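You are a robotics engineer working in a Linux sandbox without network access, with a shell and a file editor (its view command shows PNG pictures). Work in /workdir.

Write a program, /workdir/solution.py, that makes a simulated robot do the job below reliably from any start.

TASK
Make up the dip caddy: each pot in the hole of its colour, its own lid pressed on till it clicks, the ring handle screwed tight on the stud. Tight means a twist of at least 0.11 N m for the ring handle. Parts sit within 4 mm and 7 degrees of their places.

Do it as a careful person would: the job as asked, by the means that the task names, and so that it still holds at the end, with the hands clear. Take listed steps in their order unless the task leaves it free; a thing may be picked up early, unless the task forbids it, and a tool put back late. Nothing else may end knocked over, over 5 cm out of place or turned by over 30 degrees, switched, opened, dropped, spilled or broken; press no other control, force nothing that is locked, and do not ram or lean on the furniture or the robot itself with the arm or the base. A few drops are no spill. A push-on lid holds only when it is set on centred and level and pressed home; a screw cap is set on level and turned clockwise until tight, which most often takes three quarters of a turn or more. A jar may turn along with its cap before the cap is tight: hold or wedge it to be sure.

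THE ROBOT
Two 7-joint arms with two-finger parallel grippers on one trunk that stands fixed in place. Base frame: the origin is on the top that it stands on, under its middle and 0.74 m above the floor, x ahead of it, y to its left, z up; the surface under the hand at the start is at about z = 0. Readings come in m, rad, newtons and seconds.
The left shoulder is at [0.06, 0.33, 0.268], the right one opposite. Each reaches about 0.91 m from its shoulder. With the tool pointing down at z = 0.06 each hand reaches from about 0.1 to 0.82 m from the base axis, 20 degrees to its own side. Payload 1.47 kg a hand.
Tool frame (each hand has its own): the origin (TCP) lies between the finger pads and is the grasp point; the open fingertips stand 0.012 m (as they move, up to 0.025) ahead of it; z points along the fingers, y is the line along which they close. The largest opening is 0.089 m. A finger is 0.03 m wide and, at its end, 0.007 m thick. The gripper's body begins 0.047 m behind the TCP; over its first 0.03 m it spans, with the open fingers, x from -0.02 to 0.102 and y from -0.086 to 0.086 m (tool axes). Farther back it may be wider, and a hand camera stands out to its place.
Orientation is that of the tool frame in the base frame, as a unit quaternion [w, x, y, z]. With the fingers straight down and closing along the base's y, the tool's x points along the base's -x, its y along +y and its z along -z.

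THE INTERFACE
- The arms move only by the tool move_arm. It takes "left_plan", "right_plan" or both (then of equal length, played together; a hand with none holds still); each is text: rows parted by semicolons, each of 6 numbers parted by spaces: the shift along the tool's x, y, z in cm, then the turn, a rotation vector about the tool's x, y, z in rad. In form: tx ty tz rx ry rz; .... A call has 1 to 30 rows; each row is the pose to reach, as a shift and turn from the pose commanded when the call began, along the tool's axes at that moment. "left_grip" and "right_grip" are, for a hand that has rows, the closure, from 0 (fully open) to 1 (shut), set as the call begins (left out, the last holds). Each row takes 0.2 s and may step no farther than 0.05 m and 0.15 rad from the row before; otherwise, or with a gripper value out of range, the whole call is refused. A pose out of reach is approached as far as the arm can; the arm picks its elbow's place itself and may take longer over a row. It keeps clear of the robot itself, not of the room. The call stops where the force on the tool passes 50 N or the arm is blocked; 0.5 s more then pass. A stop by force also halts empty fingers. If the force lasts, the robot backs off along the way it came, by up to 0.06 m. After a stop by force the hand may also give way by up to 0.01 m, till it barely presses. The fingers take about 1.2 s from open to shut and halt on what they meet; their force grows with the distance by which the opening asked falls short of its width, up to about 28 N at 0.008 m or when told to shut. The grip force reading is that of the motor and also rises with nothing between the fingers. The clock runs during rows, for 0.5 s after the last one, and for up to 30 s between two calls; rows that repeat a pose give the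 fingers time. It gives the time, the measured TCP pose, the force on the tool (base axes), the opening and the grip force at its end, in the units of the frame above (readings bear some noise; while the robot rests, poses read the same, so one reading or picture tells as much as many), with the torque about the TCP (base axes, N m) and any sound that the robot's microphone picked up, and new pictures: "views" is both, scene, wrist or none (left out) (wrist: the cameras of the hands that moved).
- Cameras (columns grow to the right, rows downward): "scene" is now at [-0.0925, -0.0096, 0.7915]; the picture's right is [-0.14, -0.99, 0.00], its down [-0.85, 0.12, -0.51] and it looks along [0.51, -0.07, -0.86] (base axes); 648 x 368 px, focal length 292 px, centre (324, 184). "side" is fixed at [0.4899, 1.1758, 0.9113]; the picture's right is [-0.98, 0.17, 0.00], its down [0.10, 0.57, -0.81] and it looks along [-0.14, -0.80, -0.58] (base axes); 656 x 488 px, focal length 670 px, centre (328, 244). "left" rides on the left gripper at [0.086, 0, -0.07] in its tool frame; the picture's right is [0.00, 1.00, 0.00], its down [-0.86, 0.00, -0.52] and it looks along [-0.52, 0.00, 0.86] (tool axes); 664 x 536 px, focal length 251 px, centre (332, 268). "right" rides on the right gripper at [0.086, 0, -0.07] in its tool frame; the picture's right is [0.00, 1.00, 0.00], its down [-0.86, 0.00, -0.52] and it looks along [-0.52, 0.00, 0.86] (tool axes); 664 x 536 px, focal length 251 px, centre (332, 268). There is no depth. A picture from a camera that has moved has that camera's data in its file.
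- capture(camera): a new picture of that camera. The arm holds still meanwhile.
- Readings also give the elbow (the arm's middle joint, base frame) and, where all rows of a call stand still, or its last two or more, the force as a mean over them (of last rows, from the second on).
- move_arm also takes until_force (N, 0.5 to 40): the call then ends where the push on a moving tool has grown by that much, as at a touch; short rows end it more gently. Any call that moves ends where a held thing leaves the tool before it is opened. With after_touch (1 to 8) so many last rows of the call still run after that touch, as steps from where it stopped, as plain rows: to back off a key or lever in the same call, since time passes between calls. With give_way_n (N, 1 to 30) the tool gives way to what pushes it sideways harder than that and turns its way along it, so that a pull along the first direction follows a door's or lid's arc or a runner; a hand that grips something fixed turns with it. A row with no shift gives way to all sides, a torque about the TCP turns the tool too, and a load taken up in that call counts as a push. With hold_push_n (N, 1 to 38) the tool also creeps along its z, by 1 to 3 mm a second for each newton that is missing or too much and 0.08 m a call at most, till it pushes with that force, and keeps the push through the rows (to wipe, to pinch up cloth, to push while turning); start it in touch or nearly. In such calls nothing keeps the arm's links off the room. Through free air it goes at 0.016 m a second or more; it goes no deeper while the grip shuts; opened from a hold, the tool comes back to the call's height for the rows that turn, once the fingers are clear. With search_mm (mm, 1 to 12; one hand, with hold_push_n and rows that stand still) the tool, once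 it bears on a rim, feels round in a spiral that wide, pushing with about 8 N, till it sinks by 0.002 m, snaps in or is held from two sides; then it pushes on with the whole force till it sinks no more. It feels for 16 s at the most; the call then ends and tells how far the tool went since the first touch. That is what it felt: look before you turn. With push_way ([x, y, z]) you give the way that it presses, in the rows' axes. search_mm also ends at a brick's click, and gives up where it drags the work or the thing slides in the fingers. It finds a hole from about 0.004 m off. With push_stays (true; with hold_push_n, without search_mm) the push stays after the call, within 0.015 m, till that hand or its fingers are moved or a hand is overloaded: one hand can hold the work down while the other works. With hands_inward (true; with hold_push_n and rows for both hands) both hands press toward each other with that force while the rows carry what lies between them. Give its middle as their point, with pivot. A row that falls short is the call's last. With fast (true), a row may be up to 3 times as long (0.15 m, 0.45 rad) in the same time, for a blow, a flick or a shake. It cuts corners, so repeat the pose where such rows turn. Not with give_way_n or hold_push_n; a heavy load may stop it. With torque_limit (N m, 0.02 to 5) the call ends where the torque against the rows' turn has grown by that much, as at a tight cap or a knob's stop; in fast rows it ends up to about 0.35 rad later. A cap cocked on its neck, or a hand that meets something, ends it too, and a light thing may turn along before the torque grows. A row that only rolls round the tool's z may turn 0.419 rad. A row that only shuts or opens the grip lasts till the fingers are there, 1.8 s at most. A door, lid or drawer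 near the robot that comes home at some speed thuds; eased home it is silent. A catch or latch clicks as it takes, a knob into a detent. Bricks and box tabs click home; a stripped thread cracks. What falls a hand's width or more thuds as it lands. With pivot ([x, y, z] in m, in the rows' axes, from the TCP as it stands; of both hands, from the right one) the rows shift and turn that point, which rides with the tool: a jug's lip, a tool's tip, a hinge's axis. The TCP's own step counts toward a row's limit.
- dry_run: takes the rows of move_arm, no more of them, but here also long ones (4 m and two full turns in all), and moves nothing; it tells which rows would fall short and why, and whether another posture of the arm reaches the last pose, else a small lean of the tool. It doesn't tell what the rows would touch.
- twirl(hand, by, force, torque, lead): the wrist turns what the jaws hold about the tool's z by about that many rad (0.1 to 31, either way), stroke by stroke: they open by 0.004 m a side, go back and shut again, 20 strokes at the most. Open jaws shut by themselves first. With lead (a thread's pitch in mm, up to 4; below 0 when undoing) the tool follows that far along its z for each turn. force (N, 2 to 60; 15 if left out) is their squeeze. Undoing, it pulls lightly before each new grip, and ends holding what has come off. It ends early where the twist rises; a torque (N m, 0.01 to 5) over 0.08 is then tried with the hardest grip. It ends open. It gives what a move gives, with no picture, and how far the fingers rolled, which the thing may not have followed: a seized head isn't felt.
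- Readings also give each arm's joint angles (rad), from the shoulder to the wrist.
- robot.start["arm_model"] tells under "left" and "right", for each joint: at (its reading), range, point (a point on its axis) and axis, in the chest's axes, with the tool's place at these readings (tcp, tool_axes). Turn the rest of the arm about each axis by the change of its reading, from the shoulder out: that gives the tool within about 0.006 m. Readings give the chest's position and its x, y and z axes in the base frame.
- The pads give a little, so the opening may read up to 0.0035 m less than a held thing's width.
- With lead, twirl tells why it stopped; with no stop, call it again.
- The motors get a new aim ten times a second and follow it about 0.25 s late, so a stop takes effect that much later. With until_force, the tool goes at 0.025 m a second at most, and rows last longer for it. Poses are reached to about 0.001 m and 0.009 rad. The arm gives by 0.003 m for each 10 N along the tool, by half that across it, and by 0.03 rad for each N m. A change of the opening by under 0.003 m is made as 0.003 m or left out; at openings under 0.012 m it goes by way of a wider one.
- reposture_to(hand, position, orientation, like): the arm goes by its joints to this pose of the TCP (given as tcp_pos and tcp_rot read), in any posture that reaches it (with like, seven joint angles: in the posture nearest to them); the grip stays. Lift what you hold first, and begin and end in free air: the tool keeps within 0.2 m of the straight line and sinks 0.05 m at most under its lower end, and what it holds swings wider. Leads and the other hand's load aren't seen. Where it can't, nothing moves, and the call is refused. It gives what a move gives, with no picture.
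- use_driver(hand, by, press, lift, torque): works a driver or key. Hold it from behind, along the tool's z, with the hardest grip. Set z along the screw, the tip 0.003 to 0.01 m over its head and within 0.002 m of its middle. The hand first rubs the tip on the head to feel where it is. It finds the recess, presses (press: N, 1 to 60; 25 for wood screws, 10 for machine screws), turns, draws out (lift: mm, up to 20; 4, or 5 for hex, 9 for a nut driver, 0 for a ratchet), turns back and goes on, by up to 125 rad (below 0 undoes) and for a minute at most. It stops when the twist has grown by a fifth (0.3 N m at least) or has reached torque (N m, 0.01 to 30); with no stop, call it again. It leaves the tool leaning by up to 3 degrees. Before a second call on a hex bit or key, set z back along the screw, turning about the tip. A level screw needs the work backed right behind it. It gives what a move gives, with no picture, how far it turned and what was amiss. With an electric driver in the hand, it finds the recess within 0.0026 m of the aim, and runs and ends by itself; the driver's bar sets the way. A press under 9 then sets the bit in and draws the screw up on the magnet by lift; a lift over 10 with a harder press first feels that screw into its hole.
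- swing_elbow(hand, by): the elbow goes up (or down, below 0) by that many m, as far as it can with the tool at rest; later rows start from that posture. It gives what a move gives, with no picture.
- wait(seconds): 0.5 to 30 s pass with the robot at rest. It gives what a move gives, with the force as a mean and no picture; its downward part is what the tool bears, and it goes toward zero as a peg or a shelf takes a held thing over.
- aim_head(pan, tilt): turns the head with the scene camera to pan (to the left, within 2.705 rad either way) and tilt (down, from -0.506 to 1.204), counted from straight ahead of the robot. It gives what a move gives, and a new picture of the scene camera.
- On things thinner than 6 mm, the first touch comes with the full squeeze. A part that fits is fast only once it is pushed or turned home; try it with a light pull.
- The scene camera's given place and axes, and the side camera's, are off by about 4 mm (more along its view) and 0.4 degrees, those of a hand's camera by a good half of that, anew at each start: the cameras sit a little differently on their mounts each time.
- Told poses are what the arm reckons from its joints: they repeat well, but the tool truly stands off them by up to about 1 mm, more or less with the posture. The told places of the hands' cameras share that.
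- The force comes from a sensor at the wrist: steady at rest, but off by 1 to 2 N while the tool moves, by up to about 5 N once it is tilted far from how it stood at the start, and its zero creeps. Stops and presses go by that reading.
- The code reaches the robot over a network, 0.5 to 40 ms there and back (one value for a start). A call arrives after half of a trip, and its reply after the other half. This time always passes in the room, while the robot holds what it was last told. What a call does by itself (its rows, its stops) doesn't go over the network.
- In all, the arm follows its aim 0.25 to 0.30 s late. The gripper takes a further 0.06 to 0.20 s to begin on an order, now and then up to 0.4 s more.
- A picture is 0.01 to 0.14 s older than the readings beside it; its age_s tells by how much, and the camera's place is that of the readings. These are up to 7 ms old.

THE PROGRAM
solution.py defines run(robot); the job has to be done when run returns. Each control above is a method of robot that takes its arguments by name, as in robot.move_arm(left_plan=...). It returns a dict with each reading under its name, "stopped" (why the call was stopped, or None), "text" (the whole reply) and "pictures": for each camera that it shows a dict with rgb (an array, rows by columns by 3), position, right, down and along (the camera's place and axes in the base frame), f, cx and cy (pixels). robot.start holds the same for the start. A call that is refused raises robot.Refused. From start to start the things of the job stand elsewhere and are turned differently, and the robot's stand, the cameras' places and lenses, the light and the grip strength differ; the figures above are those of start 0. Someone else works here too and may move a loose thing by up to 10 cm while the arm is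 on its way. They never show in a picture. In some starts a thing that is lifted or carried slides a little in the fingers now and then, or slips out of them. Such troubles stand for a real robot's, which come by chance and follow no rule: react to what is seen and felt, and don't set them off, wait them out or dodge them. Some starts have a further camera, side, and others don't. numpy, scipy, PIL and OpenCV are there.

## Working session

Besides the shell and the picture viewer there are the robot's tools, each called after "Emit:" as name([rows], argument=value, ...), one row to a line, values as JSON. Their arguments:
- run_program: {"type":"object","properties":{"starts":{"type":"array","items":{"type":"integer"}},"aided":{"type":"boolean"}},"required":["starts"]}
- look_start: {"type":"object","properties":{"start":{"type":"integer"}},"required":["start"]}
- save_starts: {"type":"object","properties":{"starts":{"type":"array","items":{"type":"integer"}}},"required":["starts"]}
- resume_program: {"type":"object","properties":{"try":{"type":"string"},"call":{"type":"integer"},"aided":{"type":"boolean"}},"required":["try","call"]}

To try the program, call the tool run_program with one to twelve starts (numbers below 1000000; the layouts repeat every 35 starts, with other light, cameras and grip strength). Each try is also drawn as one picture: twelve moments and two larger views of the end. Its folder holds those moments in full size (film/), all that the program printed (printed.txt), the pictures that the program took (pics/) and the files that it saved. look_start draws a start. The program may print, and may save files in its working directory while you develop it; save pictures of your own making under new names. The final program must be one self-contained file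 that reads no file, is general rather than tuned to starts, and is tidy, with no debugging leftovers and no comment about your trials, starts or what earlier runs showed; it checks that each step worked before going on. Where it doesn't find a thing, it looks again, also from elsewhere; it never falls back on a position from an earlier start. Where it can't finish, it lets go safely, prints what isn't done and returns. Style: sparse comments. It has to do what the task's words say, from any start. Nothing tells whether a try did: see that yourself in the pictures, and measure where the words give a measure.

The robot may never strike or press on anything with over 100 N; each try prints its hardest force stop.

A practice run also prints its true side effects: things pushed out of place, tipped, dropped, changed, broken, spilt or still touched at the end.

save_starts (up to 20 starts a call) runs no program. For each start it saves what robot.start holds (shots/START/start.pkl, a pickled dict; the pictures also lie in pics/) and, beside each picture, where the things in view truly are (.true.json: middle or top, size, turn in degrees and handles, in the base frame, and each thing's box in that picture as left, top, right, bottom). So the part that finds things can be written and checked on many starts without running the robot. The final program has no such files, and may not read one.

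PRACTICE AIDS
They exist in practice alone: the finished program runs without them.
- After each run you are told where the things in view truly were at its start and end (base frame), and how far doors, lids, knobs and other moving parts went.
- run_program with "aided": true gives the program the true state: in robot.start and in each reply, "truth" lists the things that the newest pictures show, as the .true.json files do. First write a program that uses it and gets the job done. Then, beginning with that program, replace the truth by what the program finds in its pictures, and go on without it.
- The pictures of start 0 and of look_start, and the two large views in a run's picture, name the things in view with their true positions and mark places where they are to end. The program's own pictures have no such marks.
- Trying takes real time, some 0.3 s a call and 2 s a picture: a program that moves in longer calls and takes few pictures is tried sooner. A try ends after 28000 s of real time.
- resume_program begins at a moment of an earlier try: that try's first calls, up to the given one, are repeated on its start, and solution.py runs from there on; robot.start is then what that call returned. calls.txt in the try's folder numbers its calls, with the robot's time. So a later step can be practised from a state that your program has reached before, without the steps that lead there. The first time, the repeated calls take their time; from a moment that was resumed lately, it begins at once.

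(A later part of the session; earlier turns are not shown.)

```bash
cd /workdir && ls runs/062_start1058/film runs/062_start1048/film; ls runs/062_start1053/pics | tr '\n' ' '; python3 - <<'E'
import cv2,glob,numpy as np
ims=[]
for s in (1048,1058):
    f=[x for x in sorted(glob.glob(f'runs/062_start{s}/film/*')) if 'end' not in x.split('/')[-1]][-1]
    ims.append(cv2.resize(cv2.imread(f),None,fx=1.4,fy=1.4,interpolation=cv2.INTER_CUBIC))
cv2.imwrite('dev/m.jpg',np.hstack(ims))
E
```

```text
runs/062_start1048/film:
00_0s.png
01_25s.png
02_44s.png
03_73s.png
04_122s.png
05_161s.png
06_223s.png
07_278s.png
08_349s.png
09_437s.png
10_540s.png
11_644s.png

runs/062_start1058/film:
00_0s.png
01_40s.png
02_66s.png
03_120s.png
04_185s.png
05_234s.png
06_307s.png
07_379s.png
08_528s.png
09_659s.png
10_733s.png
11_821s.png
000_left.json 000_left.png 000_right.json 000_right.png 000_scene.json 000_scene.png 000_side.json 000_side.png 008_left.json 008_left.png 012_left.json 012_left.png 015_left.json 015_left.png 018_left.json 018_left.png 025_right.json 025_right.png 028_right.json 028_right.png 031_right.json 031_right.png 035_right.json 035_right.png 038_scene.json 038_scene.png 039_scene.json 039_scene.png 044_right.json 044_right.png 048_right.json 048_right.png 051_right.json 051_right.png 060_left.json 060_left.png 064_left.json 064_left.png 067_left.json 067_left.png 073_left.json 073_left.png 081_left.json 081_left.png 086_left.json 086_left.png 092_left.json 092_left.png 099_left.json 099_left.png 104_left.json 104_left.png 110_left.json 110_left.png 117_left.json 117_left.png 121_left.json 121_left.png 127_left.json 127_left.png 134_left.json 134_left.png 137_left.json 137_left.png 141_left.json 141_left.png 144_left.json 144_left.png 150_right.json 150_right.png 153_right.json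 153_right.png 156_right.json 156_right.png 159_right.json 159_right.png 163_scene.json 163_scene.png 164_scene.json 164_scene.png 171_left.json 171_left.png 178_left.json 178_left.png 182_left.json 182_left.png 187_left.json 187_left.png 193_left.json 193_left.png 198_left.json 198_left.png 201_left.json 201_left.png 204_left.json 204_left.png 207_left.json 207_left.png 210_left.json 210_left.png 217_right.json 217_right.png 220_right.json 220_right.png 223_right.json 223_right.png 226_right.json 226_right.png 229_scene.json 229_scene.png 230_scene.json 230_scene.png 234_left.json 234_left.png 237_left.json 237_left.png 240_left.json 240_left.png 243_left.json 243_left.png 249_right.json 249_right.png 252_right.json 252_right.png 255_right.json 255_right.png 258_right.json 258_right.png 261_scene.json 261_scene.png 262_scene.json 262_scene.png 266_left.json 266_left.png 269_left.json 269_left.png 272_left.json 272_left.png 275_left.json 275_left.png 281_right.json 281_right.png 284_right.json 284_right.png 287_right.json 287_right.png 290_right.json 290_right.png 293_scene.json 293_scene.png 294_scene.json 294_scene.png 300_right.json 300_right.png 304_right.json 304_right.png 308_right.json 308_right.png 319_right.json 319_right.png 324_right.json 324_right.png 335_right.json 335_right.png 341_right.json 341_right.png 345_right.json 345_right.png 353_left.json 353_left.png 356_left.json 356_left.png 359_left.json 359_left.png 362_left.json 362_left.png 368_right.json 368_right.png 371_right.json 371_right.png 374_right.json 374_right.png 377_right.json 377_right.png 380_scene.json 380_scene.png 381_scene.json 381_scene.png 387_right.json 387_right.png 394_right.json 394_right.png 400_right.json 400_right.png 414_right.json 414_right.png 421_right.json 421_right.png 427_right.json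 427_right.png 439_right.json 439_right.png 445_right.json 445_right.png 451_right.json 451_right.png 479_right.json 479_right.png 517_right.json 517_right.png 522_right.json 522_right.png 530_right.json 530_right.png 536_right.json 536_right.png 548_right.json 548_right.png 556_right.json 556_right.png 562_right.json 562_right.png 575_right.json 575_right.png 582_right.json 582_right.png 591_right.json 591_right.png 597_right.json 597_right.png 605_right.json 605_right.png 609_right.json 609_right.png 612_right.json 612_right.png 
```

View /workdir/dev/m.jpg

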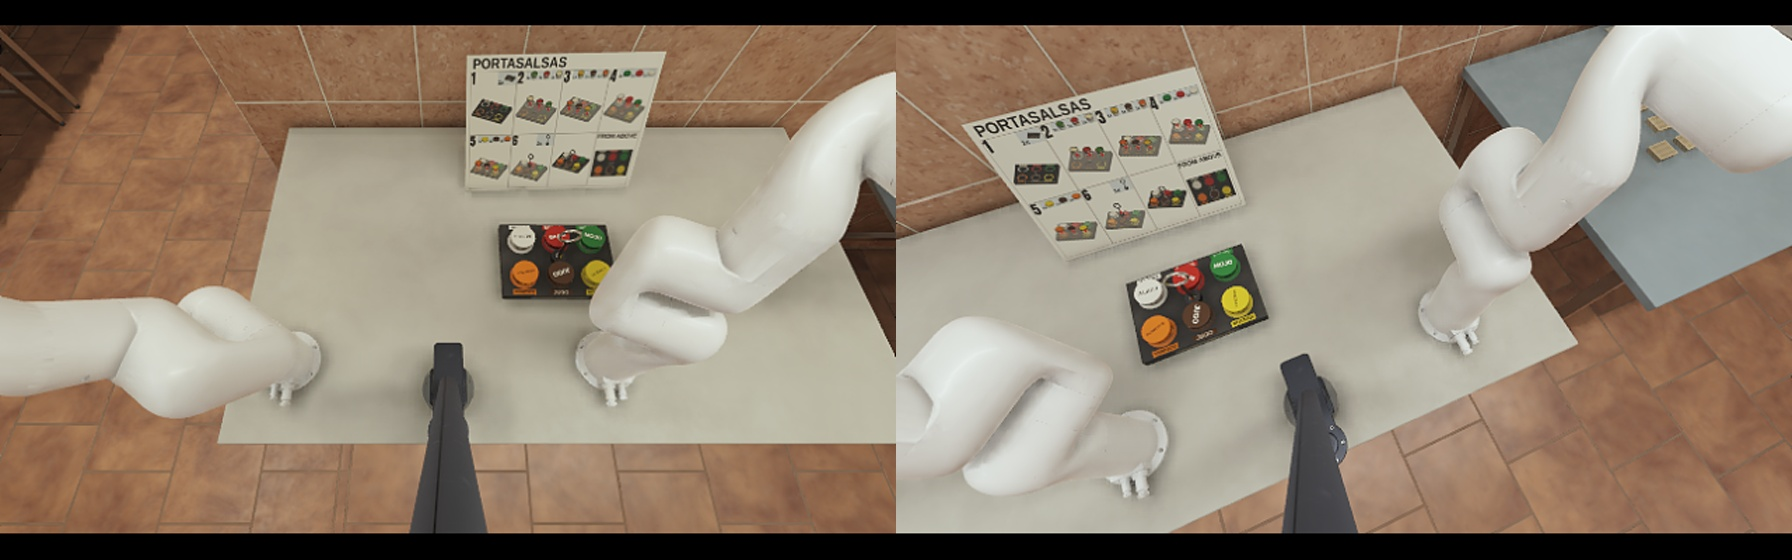

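```bash
cd /workdir && python3 - <<'E'
import cv2,glob,numpy as np
ims=[cv2.imread(f'runs/062_start1053/pics/{n}.png') for n in ('127_left','137_left','141_left','300_right','308_right','324_right')]
cv2.imwrite('dev/m.jpg',np.vstack([np.hstack(ims[:3]),np.hstack(ims[3:])]))
E
sed -n 108,142p runs/062_start1053/calls.txt | cut -c1-220
```

```text
108 183.6 s move_arm
109 184.8 s move_arm
110 186.2 s move_arm
111 186.3 s dry_run
112 189.5 s move_arm
113 189.5 s capture
114 189.6 s dry_run
115 192.4 s move_arm
116 192.4 s capture
117 192.5 s dry_run
118 195.9 s move_arm
119 195.9 s capture
120 196.1 s dry_run
121 198.7 s move_arm
122 198.7 s capture
123 198.8 s dry_run
124 202.2 s move_arm
125 202.3 s dry_run
126 207.5 s move_arm
127 207.5 s capture
128 207.7 s dry_run
129 211.1 s move_arm
130 211.1 s capture
131 211.2 s dry_run
132 213.8 s move_arm
133 213.8 s capture
134 213.9 s dry_run
135 216.3 s move_arm
136 216.3 s capture
137 216.4 s dry_run
138 219.9 s move_arm
139 221.2 s aim_head
140 221.2 s capture
141 240.5 s dry_run
142 240.6 s dry_run
```

View /workdir/dev/m.jpg

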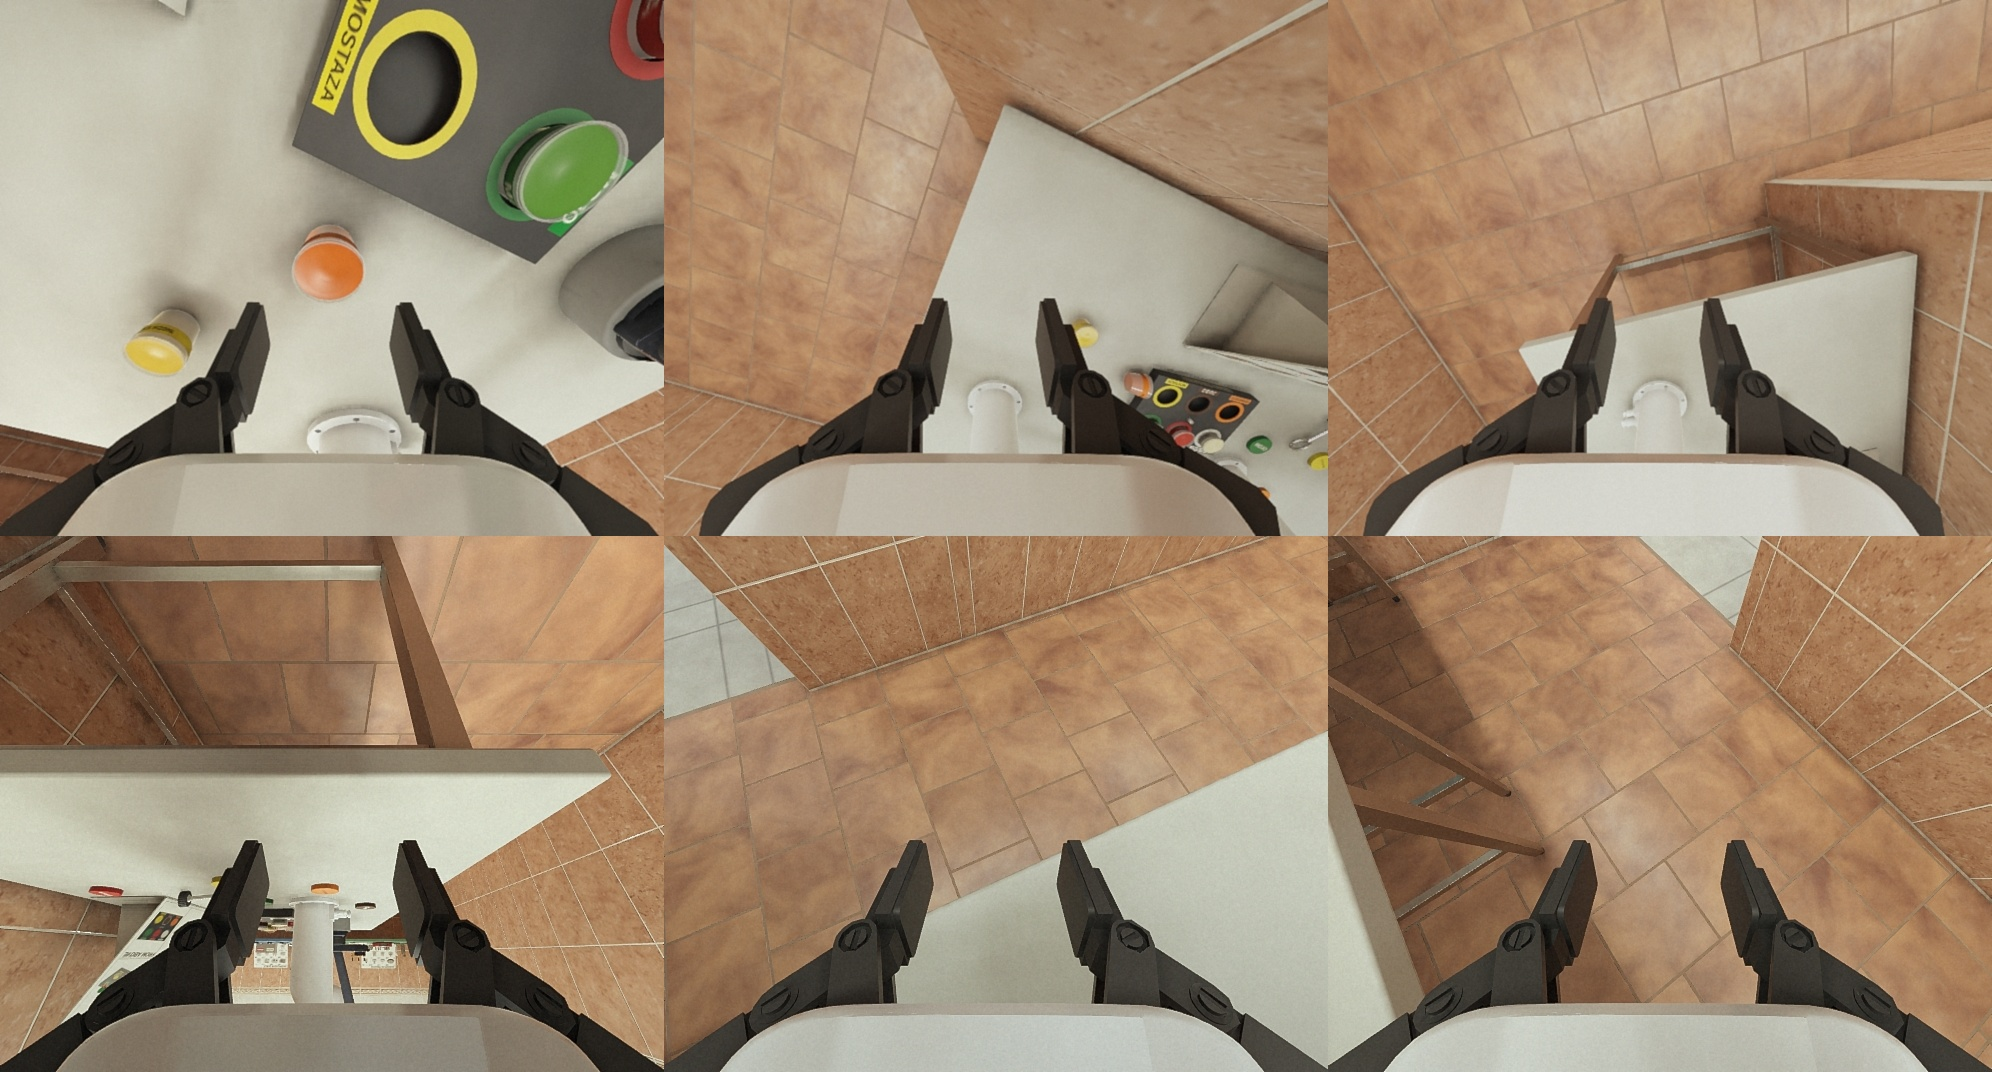

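```bash
cd /workdir && sed -n 1,360p dev/src/b_vision.py
```

```text
# Colours without glare, as multiples of the table's.
TINTS = {
    "pot": dict(white=(1.16, 1.15, 1.03), red=(0.93, 0.29, 0.21), green=(0.48, 0.72, 0.29),
                orange=(1.06, 0.59, 0.22), brown=(0.52, 0.33, 0.25), yellow=(1.05, 0.92, 0.22)),
    "lid": dict(white=(1.13, 1.15, 1.18), red=(0.95, 0.30, 0.27), green=(0.38, 0.70, 0.43),
                orange=(1.08, 0.66, 0.17), brown=(0.50, 0.38, 0.32), yellow=(1.06, 1.01, 0.25)),
    "wall": dict(white=(1.01, 0.99, 0.90), red=(0.89, 0.66, 0.64), green=(0.70, 0.77, 0.66),
                 orange=(0.96, 0.74, 0.66), brown=(0.72, 0.66, 0.66), yellow=(0.98, 0.88, 0.66))}
# A face with more fine contrast than this bears a lid's lettering.
LETTERING = dict(white=0.11, red=0.12, green=0.12, orange=0.06, brown=0.12, yellow=0.06)
TABLE_MIDDLE, TABLE_HALF = np.array([0.26, 0.0]), np.array([0.44, 0.95])


def tint_cost(colour, tint, ceiling):
    """How far a colour is from a tint under some shade and some glare, in a picture that clips at ceiling."""
    shade, glare = np.meshgrid(np.geomspace(0.4, 2, 25), np.linspace(0, 0.9, 16) ** 2)
    shown = np.minimum((shade[..., None] * np.power(tint, 2.2) + glare[..., None]) ** (1 / 2.2), ceiling)
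    return np.min((((shown - colour) / 0.04) ** 2).sum(-1) + (np.log(shade) / 0.5) ** 2 + glare / 0.2)


def level_grid(centre, half, step, z):
    x, y = (middle + np.arange(-reach, reach, step) for middle, reach in zip(centre[:2], np.broadcast_to(half, 2)))
    return np.stack(np.broadcast_arrays(x[:, None], y, z), -1)


def peaks(score, least, apart):
    """Indices of a map's local maxima, the best first."""
    score = np.nan_to_num(score)
    found = np.argwhere((score == ndimage.maximum_filter(score, apart)) & (score > least))
    return [tuple(index) for index in found[np.argsort(-score[tuple(found.T)])]]


def edge_field(image):
    """For each pixel, a complex number: twice the angle of its gradient, of size about 1 on a clear edge."""
    smooth = cv2.GaussianBlur(image, (5, 5), 0.8)
    slope = np.nan_to_num(cv2.Sobel(smooth, -1, 1, 0) + 1j * cv2.Sobel(smooth, -1, 0, 1)) / 8
    energy = (np.abs(slope) ** 2).sum(-1)
    around = np.maximum(energy, 1.5 * cv2.GaussianBlur(energy, (0, 0), 1.5))
    return (slope ** 2).sum(-1) / (around + 0.018 ** 2)


# An outline has rows of a point, its tangent, and the change of colour from its left to its right.
ANY, PALER, GREYER = np.zeros(3), np.full(3, 0.58), np.array([-1, -1, 2])


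def circle(centre, radius, change=ANY, count=48, plane=np.eye(3)[:2]):
    angle = np.linspace(0, 2 * np.pi, count, endpoint=False)
    outward, tangent = unit(angle)[:, :2] @ plane, unit(angle + np.pi / 2)[:, :2] @ plane
    return np.c_[centre + radius * outward, tangent, np.tile(change, (count, 1))]


def line(start, end, count, change=ANY):
    return np.c_[np.linspace(start, end, count), np.tile(np.r_[end - start, change], (count, 1))]


def tube_outline(spine, radius, eye):
    aside = np.cross(spine[:, 3:6], eye - spine[:, :3])
    aside = np.pad(radius * aside / np.linalg.norm(aside, axis=1, keepdims=True), ((0, 0), (0, 6)))
    return np.vstack([spine + aside, spine - aside])


def silhouette(corners, picture, change, count=32):
    """The outline of a convex solid."""
    pixels = picture.project(corners).astype(np.float32)
    hull = corners[cv2.convexHull(pixels, clockwise=True, returnPoints=False).ravel()]
    sides = np.roll(hull, -1, 0) - hull
    ends = np.r_[0, np.linalg.norm(sides, axis=1).cumsum()]
    share, side = np.modf(np.interp(np.arange(count) / count * ends[-1], ends, np.arange(len(ends))))
    side = side.astype(int)
    return np.c_[hull[side] + share[:, None] * sides[side], sides[side], np.tile(change, (count, 1))]


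def drum_outline(foot, axis, radius, height, eye):
    """The rims of a solid cylinder as far as they show from eye."""
    sight = eye - foot - axis * ((eye - foot) @ axis)
    plane = np.array([sight, np.cross(axis, sight)]) / np.linalg.norm(sight)
    facing = circle(0, 1)[:, 0] * np.linalg.norm(sight) > 1.3 * radius
    above = (eye - foot) @ axis
    return np.vstack([circle(foot + along * axis, radius, plane=plane)[facing | (side * (above - along) > 0)]
                      for along, side in ((0, -1), (height, 1))])


def disc_outline(kind, foot, picture):
    if kind == "lid":
        return drum_outline(foot - 0.0008 * UP, UP, LID_R, LID_EDGE + 0.0008, picture.eye)
    # The rim hides the near edge of the dip, so that the edge seen is higher there.
    bearing = np.arctan2(*(picture.eye - foot)[1::-1])
    plane = np.array([unit(bearing) + 0.055 * UP, unit(bearing + np.pi / 2)])
    face = picture.colours(circle(foot + DIP_H * UP, DIP_R / 2)[:, :3])
    bleached = (face > picture.ceiling * (0.96, 0.96, 0.8)).all(1).sum() > np.isfinite(face[:, 0]).sum() / 2
    return circle(foot + DIP_H * UP, DIP_R, -PALER if bleached else GREYER, plane=plane)


def wall_outline(pot, eye):
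    """The edges that go round a pot, where its wall faces the eye, and its two sides."""
    foot, axis = pot.foot, pot.axis
    above = (eye - foot) @ axis
    sight = eye - foot - above * axis
    plane = np.array([sight, np.cross(axis, sight)]) / np.linalg.norm(sight)
    (base, low), (waist, high) = POT_EDGES[:2]
    facing = np.clip((base + (waist - base) * (above - low) / (high - low)) / np.linalg.norm(sight), -1, 1)
    shown = circle(0, 1)[:, 0] > facing
    edges = [circle(foot + z * axis, radius, plane=plane)[shown | (above < z < 0)] for radius, z in POT_EDGES]
    sides = [line(foot + base * way, foot + waist * way + high * axis, 7)[1:]
             for way in unit(np.arccos(facing) * np.array([1, -1]))[:, :2] @ plane]
    dip = [circle(foot + DIP_H * axis, DIP_R, plane=plane)[shown | (above > POT_H)]] if pot.lying else []
    return np.vstack(edges + sides + dip)


def pot_outline(pot, picture):
    """An upright pot from close by: its dip, and what the rim leaves in view of its wall."""
    rim = np.vstack([circle(pot.foot + z * UP, POT_R)[:, :3] for z in (POT_H - 0.003, POT_H)])
    wall = [row for row in wall_outline(pot, picture.eye) if not picture.covers(rim, row[:3])]
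    return np.vstack([disc_outline("pot", pot.foot, picture), *wall])


def caddy_outline(pose, eye):
    corners = to_world(pose, CADDY_HALF * [(1, 1), (-1, 1), (-1, -1), (1, -1)], 0)
    sides = []
    for start, end in zip(corners, np.roll(corners, -1, 0)):
        top = UP * CADDY_TOP * (np.cross(end - start, eye - start)[2] > 0)
        sides.append(line(start + top, end + top, 34, PALER)[2:-2])
    return np.vstack(sides + [circle(hole, radius, change, 24) for hole in to_world(pose, HOLES, CADDY_TOP)
                              for radius, change in ((HOLE_R, PALER), (COLLAR_R, -PALER))])


def knob_outline(handle, picture):
    rims = [circle(handle.foot + along * handle.axis, KNOB_R, plane=handle.section)[:, :3] for along in (0, KNOB_H)]
    return silhouette(np.vstack(rims), picture, PALER)


def stem_outline(handle, eye):
    foot, axis = handle.foot, handle.axis
    plane = np.array([axis, unit(handle.yaw + handle.lying * np.pi / 2)])
    ring = circle(foot + RING_AT * axis, RING_R, count=18, plane=plane)
    return np.vstack([tube_outline(line(foot + 0.03 * axis, foot + 0.072 * axis, 10), SHAFT_R, eye),
                      tube_outline(ring, WIRE_R, eye)])


def turned_outline(outline, pivot, angle):
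    points = to_world(np.r_[pivot[:2], angle], outline[:, :2] - pivot[:2], outline[:, 2])
    return np.c_[points, turned(outline[:, 3:5], angle), outline[:, 5:]]


def leaflet_corners(pose):
    low = LEAFLET_HALF * [(-1, 1), (-1, -1)]
    high = low[::-1] + (LEAFLET_H / np.tan(LEAFLET_LEAN), 0)
    return np.vstack([to_world(pose, low, 0), to_world(pose, high, LEAFLET_H)])


def leaflet_outline(pose):
    corners = leaflet_corners(pose)
    return np.vstack([line(start, end, 16)[1:-1] for start, end in zip(corners, np.roll(corners, -1, 0))])


def hand_solids(width):
    """What a hand's camera sees of the hand, as convex solids in the tool frame."""
    tip, half = tip_ahead(width), width / 2
    sections = ((tip - 0.001, 0.001, 0.007), (tip - 0.03, 0.001, 0.012),
                (tip - 0.045, 0, 0.022), (-0.047, -0.002, 0.04))
    fingers = [[(x, side * (half + y), z) for x in (-0.015, 0.015) for z, *ys in pair for y in ys]
               for side in (-1, 1) for pair in zip(sections, sections[1:])]
    return np.array(fingers + [list(itertools.product((-0.03, 0.02), (-0.1, 0.1), (-0.043, -0.07)))])


class Picture:
    """A picture whose colours are multiples of the table's; they are NaN where the view is blocked."""

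    def __init__(self, camera, data, mount, usual_table=None):
        self.camera, self.rgb = camera, data["rgb"].astype(np.float32)
        self.focal, self.centre = data["f"], np.array([data["cx"], data["cy"]]) - 0.5
        self.told_eye = np.array(data["position"], float)
        self.told_axes = Rotation.from_matrix(np.c_[data["right"], data["down"], data["along"]]).as_matrix()
        self.remount(mount)
        self.table = self.colour_like(self.colour_ahead() if usual_table is None else usual_table)
        self.rgb, self.ceiling = self.rgb / self.table, 254 / self.table
        self.field = edge_field(self.rgb)

    def colour_ahead(self):
        """The main bright colour between the arms, which in a view from high up is the table's."""
        uv = self.project(level_grid((0.28, 0), (0.25, 0.4), 0.01, 0))
        shown = self.pixels(uv)[uv[..., 1] < 300]
        return np.median(shown[shown.mean(1) >= np.nanpercentile(shown.mean(1), 30)], axis=0)

    def colour_like(self, usual):
        """The middling colour of the bright pixels that have about the hue of a given colour."""
        some = self.rgb[:400:3, ::3].reshape(-1, 3) + 1
        some = some[some.mean(1) > min(0.7 * usual.mean(), 110)]
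        hue, colour = some / some.mean(1, keepdims=True), usual
        for _ in range(2):
            alike = np.abs(hue - colour / colour.mean()).max(1) < 0.04
            colour = np.median(some[alike], axis=0) if alike.sum() > 100 else colour
        return colour

    def remount(self, mount):
        """Corrects the camera's place by a shift and a turn in its own axes."""
        self.eye = self.told_eye + self.told_axes @ mount[:3]
        self.axes = self.told_axes @ Rotation.from_rotvec(mount[3:]).as_matrix()
        return self

    def without(self, solids):
        """A copy in which convex solids, each given by its corners, block the view."""
        other = copy.copy(self)
        blocked = np.zeros(self.rgb.shape[:2], np.uint8)
        for corners in solids:
            cv2.fillConvexPoly(blocked, self.hull(corners), 1)
        other.rgb = np.where(cv2.dilate(blocked, np.ones((5, 5)))[..., None], np.float32(np.nan), self.rgb)
        return other

    def project(self, points):
        seen = (points - self.eye) @ self.axes
        return self.centre + self.focal * seen[..., :2] / np.maximum(seen[..., 2:], 0.01)

    def hull(self, corners):
        """The pixels that bound a convex solid, as far as it lies before the camera."""
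        depth = (corners - self.eye) @ self.axes[:, 2] - 0.01
        ahead = depth > 0
        if not ahead.any():
            return np.full((3, 1, 2), -99, np.int32)
        share = (depth[ahead, None] / (depth[ahead, None] - depth[~ahead]))[..., None]
        cuts = (1 - share) * corners[ahead, None] + share * corners[~ahead]
        return cv2.convexHull(self.project(np.vstack([corners[ahead], *cuts])).round().astype(np.int32))

    def covers(self, corners, point):
        return cv2.pointPolygonTest(self.hull(corners), tuple(self.project(point)), False) >= 0

    def pixel_size(self, point):
        return np.linalg.norm(point - self.eye) / self.focal

    def reaches(self, point, slack):
        """Shrinking ranges, in pixels, in which to look for the edges of a thing that may be off by slack."""
        first = max(slack / self.pixel_size(point), 3)
        return np.geomspace(first, 1.5, int(np.log(first) / 0.5) + 1)

    def pixels(self, uv):
        u, v = uv.reshape(len(uv), -1, 2).clip(-9, 9999).astype(np.float32).transpose(2, 0, 1)
        return cv2.remap(self.rgb, u, v, cv2.INTER_LINEAR, borderValue=(np.nan,) * 3).reshape(*uv.shape[:-1], 3)

    def colours(self, points):
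        return self.pixels(self.project(points))

    def trace(self, outline):
        """Where an outline lies in the picture, and its normals there."""
        uv = self.project(outline[..., :3])
        way = self.project(outline[..., :3] + 1e-4 * outline[..., 3:6]) - uv
        return uv, np.stack([-way[..., 1], way[..., 0]], -1) / (np.linalg.norm(way, axis=-1, keepdims=True) + 1e-12)

    def agreement(self, outline):
        """How well the picture's edges run along each point of an outline; NaN where that is not seen."""
        uv, normal = self.trace(outline)
        index = np.round(uv).clip(0, np.array(self.field.shape[::-1]) - 1)
        u, v = np.moveaxis(index.astype(int), -1, 0)
        along = (self.field[v, u] * (normal[..., 0] - 1j * normal[..., 1]) ** 2).real
        return np.where((np.abs(index - uv).max(-1) < 1) & np.isfinite(self.rgb[v, u, 0]), along, np.nan)

    def edges(self, outline, reach):
        """For each point of an outline: the nearest strong edge within reach pixels, normal, weight, if in view."""
        uv, normal = self.trace(outline)
        steps = np.arange(-reach - 1, reach + 1.1, 0.5)
        profile = self.pixels(uv[:, None] + steps[:, None] * normal[:, None])
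        slope = 2 * ndimage.gaussian_filter1d(profile, 1.3, axis=1, order=1, mode="nearest")
        change = outline[:, None, 6:]
        strength = np.where(change.any(-1), (slope * change).sum(-1), np.linalg.norm(slope, axis=-1))
        strength = np.nan_to_num(strength).clip(0)
        before, here, after = strength[:, :-2], strength[:, 1:-1], strength[:, 2:]
        merit = np.sqrt(here) * np.exp(-(steps[1:-1] / reach) ** 2) * (here >= before) * (here > after)
        best = np.arange(len(uv)), merit.argmax(1)
        bend = np.minimum(before - 2 * here + after, -1e-9)
        offset = steps[1:-1][best[1]] + 0.25 * (before - after)[best] / bend[best]
        seen = np.isfinite(profile).all((1, 2))
        weight = np.clip(here[best] / 0.03 - 0.25, 0, 1) * (merit[best] > 0) * seen
        return uv + offset.clip(-reach - 1, reach + 1)[:, None] * normal, normal, weight, seen

    def roundness(self, grid, radius):
        """How well edges follow a circle round each point of a level grid."""
        view = self.colours(grid)
        radius = radius / (grid[1, 0, 0] - grid[0, 0, 0])
        steps = np.arange(-int(radius) - 3, int(radius) + 4)
        offset = steps + 1j * steps[:, None]
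        ring = np.exp(-(np.abs(offset) - radius) ** 2 / 1.2)
        kernel, edges = ring * np.exp(2j * np.angle(offset)) / ring.sum(), edge_field(view).astype(complex)
        score = cv2.filter2D(edges.real, -1, kernel.real) + cv2.filter2D(edges.imag, -1, kernel.imag)
        seen = cv2.filter2D(np.isfinite(view[..., 0]).astype(float), -1, ring / ring.sum())
        return np.where(np.isfinite(view[..., 0]), score / np.maximum(seen, 0.7), 0)

    def darkness(self, points):
        return np.clip((0.8 - self.colours(points).max(-1)) / 0.25, 0, 1)


def fit(model, guess, spread, reaches, in_view=0.7):
    """Draws the (picture, outline) pairs of model(params) onto the edges seen; gives params and the share matched."""
    params = np.array(guess, float)

    def misses(trial):
        drawn = np.vstack([picture.project(outline[:, :3]) for picture, outline in model(trial)])
        return ((drawn - uv) * normal).sum(1)

    for reach in reaches:
        edges = [picture.edges(outline, reach) for picture, outline in model(params)]
        uv, normal, weight, seen = map(np.concatenate, zip(*edges))
        miss, step = misses(params), np.zeros(len(params))
        slopes = np.array([misses(params + 1e-3 * change) - miss for change in np.diag(spread)]) / 1e-3
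        for _ in range(6):
            pull = slopes * weight / (1 + ((miss + step @ slopes) / (reach / 4)) ** 2)
            step = -np.linalg.solve(pull @ slopes.T + np.eye(len(params)), pull @ miss + (params - guess) / spread)
        params += step * spread
    along = np.concatenate([np.where(outline[:, 6:].any(1), 1, picture.agreement(outline))
                            for picture, outline in model(params)])
    match = along.clip(0) * np.exp(-((miss + step @ slopes) / 1.2) ** 2) * weight
    return params, np.nansum(match) / max(seen.sum(), in_view * len(seen))


def fit_shift(picture, outline, spread, slack, aways=(0,), ups=(0,), in_view=0.7):
    """The shift that draws an outline onto the edges seen, and the share that match.

    The spread counts away from the eye, across and up; the fit is tried from each of the shifts away and up.
    """
    middle = outline[:, :3].mean(0)
    away = np.arctan2(*(middle - picture.eye)[1::-1])
    ways = np.array([unit(away), unit(away + np.pi / 2), UP])
    fits = [fit(lambda trial: [(picture, outline + np.r_[trial @ ways, np.zeros(6)])], np.array([far, 0, up]),
                np.array(spread), picture.reaches(middle, slack), in_view) for far in aways for up in ups]
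    shift, match = max(fits, key=lambda found: found[1] - 15 * np.linalg.norm(found[0]))
    return shift @ ways, match


def mean_of(maps):
    maps = np.array(maps)
    return np.nansum(maps, 0) / np.maximum(np.isfinite(maps).sum(0), 1), np.isfinite(maps).any(0)


def fit_caddy(pictures, guess, spread=(0.01, 0.01, 0.05), reaches=(6, 4, 2.5, 1.5)):
    return fit(lambda pose: [(picture, caddy_outline(pose, picture.eye)) for picture in pictures],
               guess, np.array(spread), reaches, 0.15)


def seek_caddy(pictures, middle, half):
    """The dark slab in an area that best shows the caddy's outline: its pose, and the share that matches."""
    grid = level_grid(middle, half, 0.005, CADDY_TOP)
    dark, seen = mean_of([picture.darkness(grid) for picture in pictures])
    yaws, around = np.radians(np.arange(-90, 90, 4)), level_grid((0, 0), 0.1925, 0.005, 0) + 0.0025
    scores = []
    for yaw in yaws:
        gap = box_gap(around - UP, np.array([0, 0, yaw]), CADDY_HALF, 0)
        slab, margin = gap < 0, (gap > 0.008) & (gap < 0.035)
        scores.append(cv2.filter2D((dark - 0.4) * seen, -1, slab / slab.sum() - margin / margin.sum()))
    fits = [fit_caddy(pictures, np.r_[grid[i, j, :2], yaws[k]]) for k, i, j in peaks(np.array(scores), 0.2, 9)[:4]]
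    return max(fits, key=lambda found: found[1], default=(None, 0))


def seek_leaflet(pictures, caddy):
    """The pose behind the caddy at which the leaflet's outline shows best, and the share of it that matches."""
    grid = level_grid(caddy[:2] + (0.3, 0), (0.2, 0.3), 0.006, 0)
    options = []
    for yaw in np.radians(np.arange(-14, 15, 2)):
        outlines = leaflet_outline(np.array([0, 0, yaw]))[::2] + np.pad(grid, ((0, 0), (0, 0), (0, 6)))[:, :, None]
        score = np.nansum(pictures[-1].agreement(outlines), -1)
        options += [(score[index], np.r_[grid[index][:2], yaw]) for index in peaks(score, 0, 5)[:3]]
```

```bash
cd /workdir && sed -n 360,700p dev/src/b_vision.py
```

```text
        options += [(score[index], np.r_[grid[index][:2], yaw]) for index in peaks(score, 0, 5)[:3]]
    fits = [fit(lambda pose: [(picture, leaflet_outline(pose)) for picture in pictures],
                guess, np.array([0.01, 0.01, 0.03]), (5, 3, 2), 0.1)
            for _, guess in sorted(options, key=lambda option: -option[0])[:8]]
    return max(fits, key=lambda found: found[1], default=(None, 0))


@dataclass(eq=False)
class Sighting:
    """Something like a part in one picture, with the log odds for each colour that it may have."""
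    picture: Picture
    part: Part
    odds: dict

    @property
    def landmark(self):
        part = self.part
        return part.foot + part.axis * (0.015 if part.lying else {"pot": DIP_H, "lid": LID_EDGE}.get(part.kind, 0.005))

    def apply(self, part):
        part.foot, part.lying = self.part.foot, self.part.lying
        if part.lying:
            part.yaw = self.part.yaw
        elif part.kind == "handle":
            part.yaw += wrap(2 * (self.part.yaw - part.yaw)) / 2


def sight_discs(picture, kind, grid, allowed):
    """Pots or lids that stand on the allowed points of a level grid."""
    radius, top = (DIP_R, DIP_H) if kind == "pot" else (LID_R, LID_EDGE)
    roundness = picture.roundness(grid + top * UP, radius) * allowed
    for index in peaks(roundness, 0.38, 9)[:24]:
        foot = grid[index]
        aways = (0, -0.003, 0.003) if picture.pixel_size(foot) < 0.001 else (0,)
        shift, match = fit_shift(picture, disc_outline(kind, foot, picture), (0.005, 0.005, 1e-6), 0.0022, aways)
        face = picture.colours(level_grid(foot + shift, 0.0145, 0.0007, foot[2] + top))
        seen = np.isfinite(face[..., 0])
        if seen.mean() > 0.6:
            colour = np.median(face[seen], 0)
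            grey = np.where(seen, face.mean(-1), colour.mean())
            lettering = np.percentile(np.abs(grey - ndimage.median_filter(grey, 13)), 96)
            close, odds = np.interp(picture.pixel_size(foot), (0.001, 0.002), (1, 0.7)), {}
            for name, tint in TINTS[kind].items():
                lidlike = 5.5 * close * np.log(np.clip(lettering / (close * LETTERING[name]), 0.45, 2.2))
                odds[name] = (7 * roundness[index] + 12 * match + (lidlike if kind == "lid" else -lidlike)
                              - 3.8 * np.sqrt(tint_cost(colour, tint, picture.ceiling)) - 8.3)
            yield Sighting(picture, Part(kind, foot=foot + shift), odds)


def blobs(values, grid):
    """How much small patches of a map over a level grid stand out from what is round them."""
    step = grid[1, 0, 0] - grid[0, 0, 0]
    return cv2.GaussianBlur(values, (0, 0), 0.006 / step) - cv2.GaussianBlur(values, (0, 0), 0.03 / step)


def fallen_pot(pose):
    """A pot on its side, with its middle over x, y and its mouth towards the yaw."""
    pot = Part("pot", yaw=pose[2], lying=True)
    pot.foot = np.r_[pose[:2], FALLEN_MIDDLE] - POT_H / 2 * pot.axis
    return pot


def guess_fallen(picture, spot):
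    """The poses of a pot on its side near a spot that agree best with the picture."""
    shifts, options = level_grid((0, 0), 0.0135, 0.003, 0).reshape(-1, 3) + (0.0015, 0.0015, 0), []
    for yaw in np.radians(range(0, 360, 12)):
        outline = wall_outline(fallen_pot(np.r_[spot[:2], yaw]), picture.eye)[::2]
        score = np.nansum(picture.agreement(outline + np.pad(shifts, ((0, 0), (0, 6)))[:, None]), -1) / len(outline)
        options.append((score.max(), np.r_[(spot + shifts[score.argmax()])[:2], yaw]))
    return [pose for _, pose in sorted(options, key=lambda option: -option[0])[:5]]


def fit_fallen(picture, pose):
    """The sighting of a pot on its side near a pose, judged by its outline and the colours of wall and label."""
    outline = wall_outline(fallen_pot(pose), picture.eye)

    def model(trial):
        return [(picture, turned_outline(outline, pose, trial[2]) + np.r_[trial[:2], np.zeros(7)])]

    change, match = fit(model, np.zeros(3), np.array([0.004, 0.004, 0.15]), picture.reaches(outline[0, :3], 0.0035))
    pot, odds = fallen_pot(pose + change), dict.fromkeys(COLOURS, 22 * match)
    for kind, along, weight in (("wall", 0.01, 4.2), ("lid", 0.026, 1.6)):
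        band = circle(pot.foot + along * pot.axis, POT_EDGES[0][0] + along * np.tan(POT_TAPER), plane=pot.section)
        shown = picture.colours(band[np.argsort(np.linalg.norm(band[:, :3] - picture.eye, axis=1))[:16], :3])
        colour = np.median(np.nan_to_num(shown), 0)
        for name in COLOURS:
            odds[name] -= weight * np.sqrt(tint_cost(colour, TINTS[kind][name], picture.ceiling))
    return Sighting(picture, pot, odds)


def sight_fallen(picture, grid, allowed, expected):
    """Pots that lie on their sides at the allowed points of a level grid, or about where they are expected."""
    view = picture.colours(grid + FALLEN_MIDDLE * UP)
    tinted = np.nan_to_num(np.minimum(np.ptp(view, axis=-1) / (0.15 * view.mean(-1) + 0.001), 1), nan=0.3)
    spots = peaks(blobs(cv2.GaussianBlur(tinted, (0, 0), 3), grid) * allowed, 0.15, 15)[:20]
    guesses = [[np.r_[(pot.foot + along * pot.axis)[:2], pot.yaw] for along in (0.016, 0.02, 0.024)]
               for pot in expected if pot.lying and pot.foot is not None]
    for poses in guesses + [guess_fallen(picture, grid[index]) for index in spots]:
        yield max((fit_fallen(picture, pose) for pose in poses), key=lambda seen: max(seen.odds.values()))


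def guess_handle(picture, spot, lying):
    """The handle whose knob shows at a spot and whose stem agrees best with the picture."""
    ray = spot + KNOB_R * UP - picture.eye
    knob = picture.eye + ray * ((KNOB_R - 0.001 if lying else KNOB_H / 2) - picture.eye[2]) / ray[2]
    yaws = np.radians(range(0, 360, 3) if lying else range(0, 180, 9))
    handles = [Part("handle", yaw=yaw, lying=lying) for yaw in yaws]
    for handle in handles:
        handle.foot = knob - KNOB_H / 2 * handle.axis
    stems = np.array([stem_outline(handle, picture.eye) for handle in handles])
    return handles[np.nansum(picture.agreement(stems), -1).argmax()]


def sight_handles(picture, grid, allowed, expected):
    """Dark knobs with a shaft and a ring, lying or standing on the allowed points of a level grid."""
    blob = blobs(np.nan_to_num(picture.darkness(grid + KNOB_R * UP), nan=0.3), grid)
    for index in peaks(blob * allowed, 0.3, 11)[:6]:
        guesses = [guess_handle(picture, grid[index], lying) for lying in (True, False)]
        if expected.foot is not None and np.linalg.norm((expected.foot - grid[index])[:2]) < 0.025:
            guesses.append(replace(expected))
        for handle in guesses:
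            shift, knob_match = fit_shift(picture, knob_outline(handle, picture), (0.005, 0.005, 1e-6), 0.004,
                                          (0, -0.005, 0.005))
            handle.foot = handle.foot + shift
            knob = handle.foot + KNOB_H / 2 * handle.axis
            outline = np.vstack([knob_outline(handle, picture), stem_outline(handle, picture.eye)])
            turn, match = fit(lambda trial: [(picture, turned_outline(outline, knob, trial[0]))], np.zeros(1),
                              np.array([0.1]), picture.reaches(knob, 0.003))
            handle.yaw += turn[0]
            handle.foot = knob - KNOB_H / 2 * handle.axis
            odds = 12 * knob_match + 28 * match + 5 * blob[index] - (22 if handle.lying else 25.5)
            yield Sighting(picture, handle, {"ring": odds})


def sight_load(picture, load):
    """How far a held part is from where it was thought to be; None where it does not show upright."""
    steps = 0.003 * np.arange(-3, 4)
    if load.kind == "handle":
        shift, match = fit_shift(picture, knob_outline(load, picture), (0.002, 0.001, 0.0007), 0.002, steps, (0,), 0.4)
        return shift if match > 0.6 else None
    if load.kind == "pot":
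        outline, aways, ups, lead = pot_outline(load, picture), steps[1:-1], np.r_[-0.012, steps], 0.11
    else:
        outline, aways, ups, lead = disc_outline("lid", load.foot, picture), steps, steps, 0.15
    shift, match = fit_shift(picture, outline, (0.002, 0.001, 0.0008), 0.002, steps[2:-2], (0,), 0.4)
    slide, better = fit_shift(picture, outline, (0.002, 0.001, 0.002), 0.002, aways, ups, 0.4)
    if better > match + lead:
        return slide if better > 0.4 else None
    return shift if match > 0.3 else None


def identify(sightings, parts):
    """The best sighting of each part that shows; what one part accounts for is not used for another."""
    def near(seen, foot):
        return foot is not None and np.linalg.norm(foot - seen.part.foot) < 0.02

    found = {}
    while True:
        options = []
        for part in (part for part in parts if part not in found):
            taken = [other.foot for other in parts if other.done and other.kind == part.kind and other is not part]
            odds = {seen: seen.odds[part.colour] + 4 * near(seen, part.foot)
                    for seen in sightings if seen.part.kind == part.kind and (part.upset or not seen.part.lying)
                    and not any(near(seen, foot) for foot in taken)}
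            # On the table, a part that could not be had so far is also taken on weaker evidence.
            leeway = min(2 * part.failures, 6)
            weights = {seen: np.logaddexp(0, odds[seen]) for seen in odds
                       if odds[seen] > -leeway * (seen.part.lying or seen.part.foot[2] < HOLE_FLOOR / 2)}
            for first in weights:
                group = [seen for seen in weights if near(seen, first.part.foot)]
                best = max(group, key=lambda seen: np.sqrt(weights[seen]) / seen.picture.pixel_size(seen.part.foot))
                misses = sum(near(first, foot) for foot in part.missed_at)
                options.append((sum(weights[seen] for seen in group) * 0.25 ** misses, odds[best], part, best))
        if not options:
            return found
        *_, part, found[part] = max(options, key=lambda option: option[:2])
        solid = found[part].part.solid()
        sightings = [seen for seen in sightings if not seen.picture.covers(solid, seen.landmark)]


class Eyes:
    """Takes pictures and keeps the scene up to date."""

    def __init__(self, link, scene):
        self.link, self.scene = link, scene
        self.mounts = {camera: np.zeros(6) for camera in ("left", "right", "scene")}
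        self.table_colours = {}
        self.anchor = None

    def capture(self, camera):
        data = self.link.call("capture", camera=camera)["pictures"][camera]
        picture = Picture(camera, data, self.mounts[camera], self.table_colours.get(camera))
        self.table_colours.setdefault(camera, picture.table)
        return picture

    def look_down(self, pan):
        """A picture from the scene camera, turned to the table if it rides on the head."""
        with contextlib.suppress(Trouble):
            self.link.call("aim_head", pan=pan, tilt=1.15)
        return self.capture("scene")

    def look(self, arm):
        """A picture from a hand, less the hand and its load; finds how the load sits in the fingers."""
        picture = self.capture(arm.name).without(arm.position + hand_solids(arm.width) @ arm.axes.T)
        if arm.load is None:
            return picture
        load = replace(arm.load, foot=arm.position + arm.axes @ arm.load_foot, yaw=arm.state[3] - arm.load_spin)
        if abs(arm.state[4] - arm.load_pitch) < 0.05:
            shift = sight_load(picture, load)
            arm.load_seen = shift is not None
            if arm.load_seen:
                load.foot = load.foot + shift
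                arm.load_foot = (load.foot - arm.position) @ arm.axes
        return picture.without([load.solid()])

    def less_leaflet(self, picture):
        return picture.without([] if self.scene.leaflet is None else [leaflet_corners(self.scene.leaflet)])

    def bare(self, picture):
        """The picture less the parts and the leaflet, which hide the caddy."""
        solids = [part.solid() for part in self.scene.parts if part.foot is not None]
        solids = [np.maximum(solid, (-9, -9, CADDY_TOP)) if self.scene.on_caddy(solid[0]) else solid
                  for solid in solids]
        return self.less_leaflet(picture).without(solids)

    def locate_caddy(self, pictures):
        pose, match = seek_caddy(pictures, TABLE_MIDDLE, TABLE_HALF)
        if match < 0.15:
            raise Trouble("the caddy is nowhere to be seen")
        self.fix_caddy(pose)

    def follow_caddy(self, picture):
        """Seeks the caddy round its place in a picture from the head, and tells whether it has been moved."""
        pose, match = seek_caddy([self.less_leaflet(picture)], self.anchor, 0.33)
        if match < 0.4:
            return False
        pose[2] = self.anchor[2] + wrap(2 * (pose[2] - self.anchor[2])) / 2
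        moved = (np.abs(pose - self.anchor) > (0.008, 0.008, 0.04)).any()
        if moved:
            self.fix_caddy(pose)
        return moved

    def fix_caddy(self, pose):
        self.anchor = pose
        self.scene.set_caddy(pose)

    def read_collars(self, pictures):
        """Gives each hole the colour of its collar."""
        costs = []
        for hole in to_world(self.scene.caddy, HOLES, CADDY_TOP):
            collar = circle(hole, (HOLE_R + COLLAR_R) / 2)[:, :3]
            views = [picture for picture in pictures if np.isfinite(picture.colours(collar)).mean() > 0.5]
            views.sort(key=lambda view: view.pixel_size(hole))
            seen = [(np.nanmedian(view.colours(collar), 0), view.ceiling) for view in views[:4]]
            costs.append([sum(np.sqrt(tint_cost(colour, TINTS["lid"][name], ceiling)) for colour, ceiling in seen)
                          for name in COLOURS])
        self.scene.holes = {COLOURS[name]: HOLES[hole] for hole, name in zip(*linear_sum_assignment(costs))}

    def calibrate(self, camera, pictures):
        """Finds how a camera sits on its mount from its views of the caddy."""
        views = [self.bare(picture) for picture in pictures if picture.camera == camera]
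        free = 1e-6 if camera == "scene" else 0.01
        spread = np.r_[free, free, 5 * free, np.repeat((0.004, 0.007) if camera == "scene" else (0.002, 0.004), 3)]
        reaches = (4, 2.5, 1.5, 1.5) if camera == "scene" else (12, 7, 4, 2.5, 1.5, 1.5)

        def model(trial):
            return [(view.remount(trial[3:]), caddy_outline(trial[:3], view.eye)) for view in views]

        found, match = fit(model, np.r_[self.scene.caddy, np.zeros(6)], spread, reaches, 0.1)
        if match < 0.55:
            raise Trouble(f"the {camera} camera's views of the caddy do not agree")
        self.fix_caddy(found[:3])
        self.mounts[camera] = found[3:]
        for picture in pictures:
            picture.remount(self.mounts[picture.camera])

    def locate_leaflet(self, pictures):
        pose, match = seek_leaflet(pictures, self.scene.caddy)
        if match > 0.2:
            self.scene.leaflet = pose

    def check_caddy(self, picture):
        """Weighs one close picture against the caddy's measured pose; false if it shows the caddy to be gone."""
        view, reaches = [self.bare(picture)], picture.reaches(np.r_[self.anchor[:2], 0], 0.0025)
        if np.isfinite(view[0].colours(caddy_outline(self.anchor, picture.eye)[:, :3])).mean() < 0.15:
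            return True
        pose, match = fit_caddy(view, self.anchor, (0.0015, 0.0015, 0.01), reaches)
        if match < 0.64:
            guesses = self.anchor + level_grid((0, 0), 0.01, 0.004, 0).reshape(-1, 3) + (0.002, 0.002, 0)
            fits = [fit_caddy(view, guess, reaches=reaches) for guess in guesses]
            pose, match = max(fits, key=lambda found: found[1])
        if match < 0.47:
            return False
        if np.linalg.norm((pose - self.anchor) * (1, 1, 0.1)) > 0.003:
            self.anchor = pose
        self.scene.set_caddy((pose + self.anchor) / 2)
        return True

    def sightings(self, picture):
        scene, picture = self.scene, self.less_leaflet(picture)
        area = (picture.eye, 0.32, 0.0015) if picture.eye[2] < 0.3 else (TABLE_MIDDLE, TABLE_HALF, 0.0025)
        table = level_grid(*area, 0)
        free = (box_gap(table - UP, scene.caddy, CADDY_HALF, 0) > 0.01) & (scene.robot_gap(table) > 0.01)
        found = [*sight_discs(picture, "pot", table, free), *sight_discs(picture, "lid", table, free)]
        if not scene.handle.done:
            found += sight_handles(picture, table, free, scene.handle)
        if any(pot.upset and not pot.done for pot in scene.pots.values()):
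            found += sight_fallen(picture, table, free, scene.pots.values())
        grid = level_grid(scene.caddy, 0.18, area[2], 0)
        caddy = scene.on_caddy(grid)
        holes = np.linalg.norm(to_local(scene.caddy, grid)[:, :, None] - HOLES, axis=-1).min(-1) < HOLE_R
        found += sight_discs(picture, "pot", grid + HOLE_FLOOR * UP, holes)
        if not all(pot.done for pot in scene.pots.values()):
            found += sight_discs(picture, "pot", grid + CADDY_TOP * UP, caddy & ~holes)
        return [*found, *sight_discs(picture, "lid", grid + LID_RESTING * UP, caddy)]

    def take_stock(self, pictures):
        """Finds anew all the parts that are not done with."""
        found = identify([seen for picture in pictures for seen in self.sightings(picture)], self.scene.parts)
        for part in self.scene.parts:
            if not part.done:
                part.foot = None
                if part in found:
                    found[part].apply(part)

    def find(self, part, picture):
        """Looks for a part in a close picture, and corrects the places of its neighbours."""
        found = identify(self.sightings(picture), self.scene.parts)
        for other, seen in found.items():
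            near = other.foot is not None and np.linalg.norm(other.foot - seen.part.foot) < 0.02
            if other is part or (near and not other.done and picture.pixel_size(other.foot) < 0.001):
                seen.apply(other)
        if part not in found and not part.done:
            part.missed_at.append(part.foot)
            part.foot, part.upset = None, True
        return part in found
```

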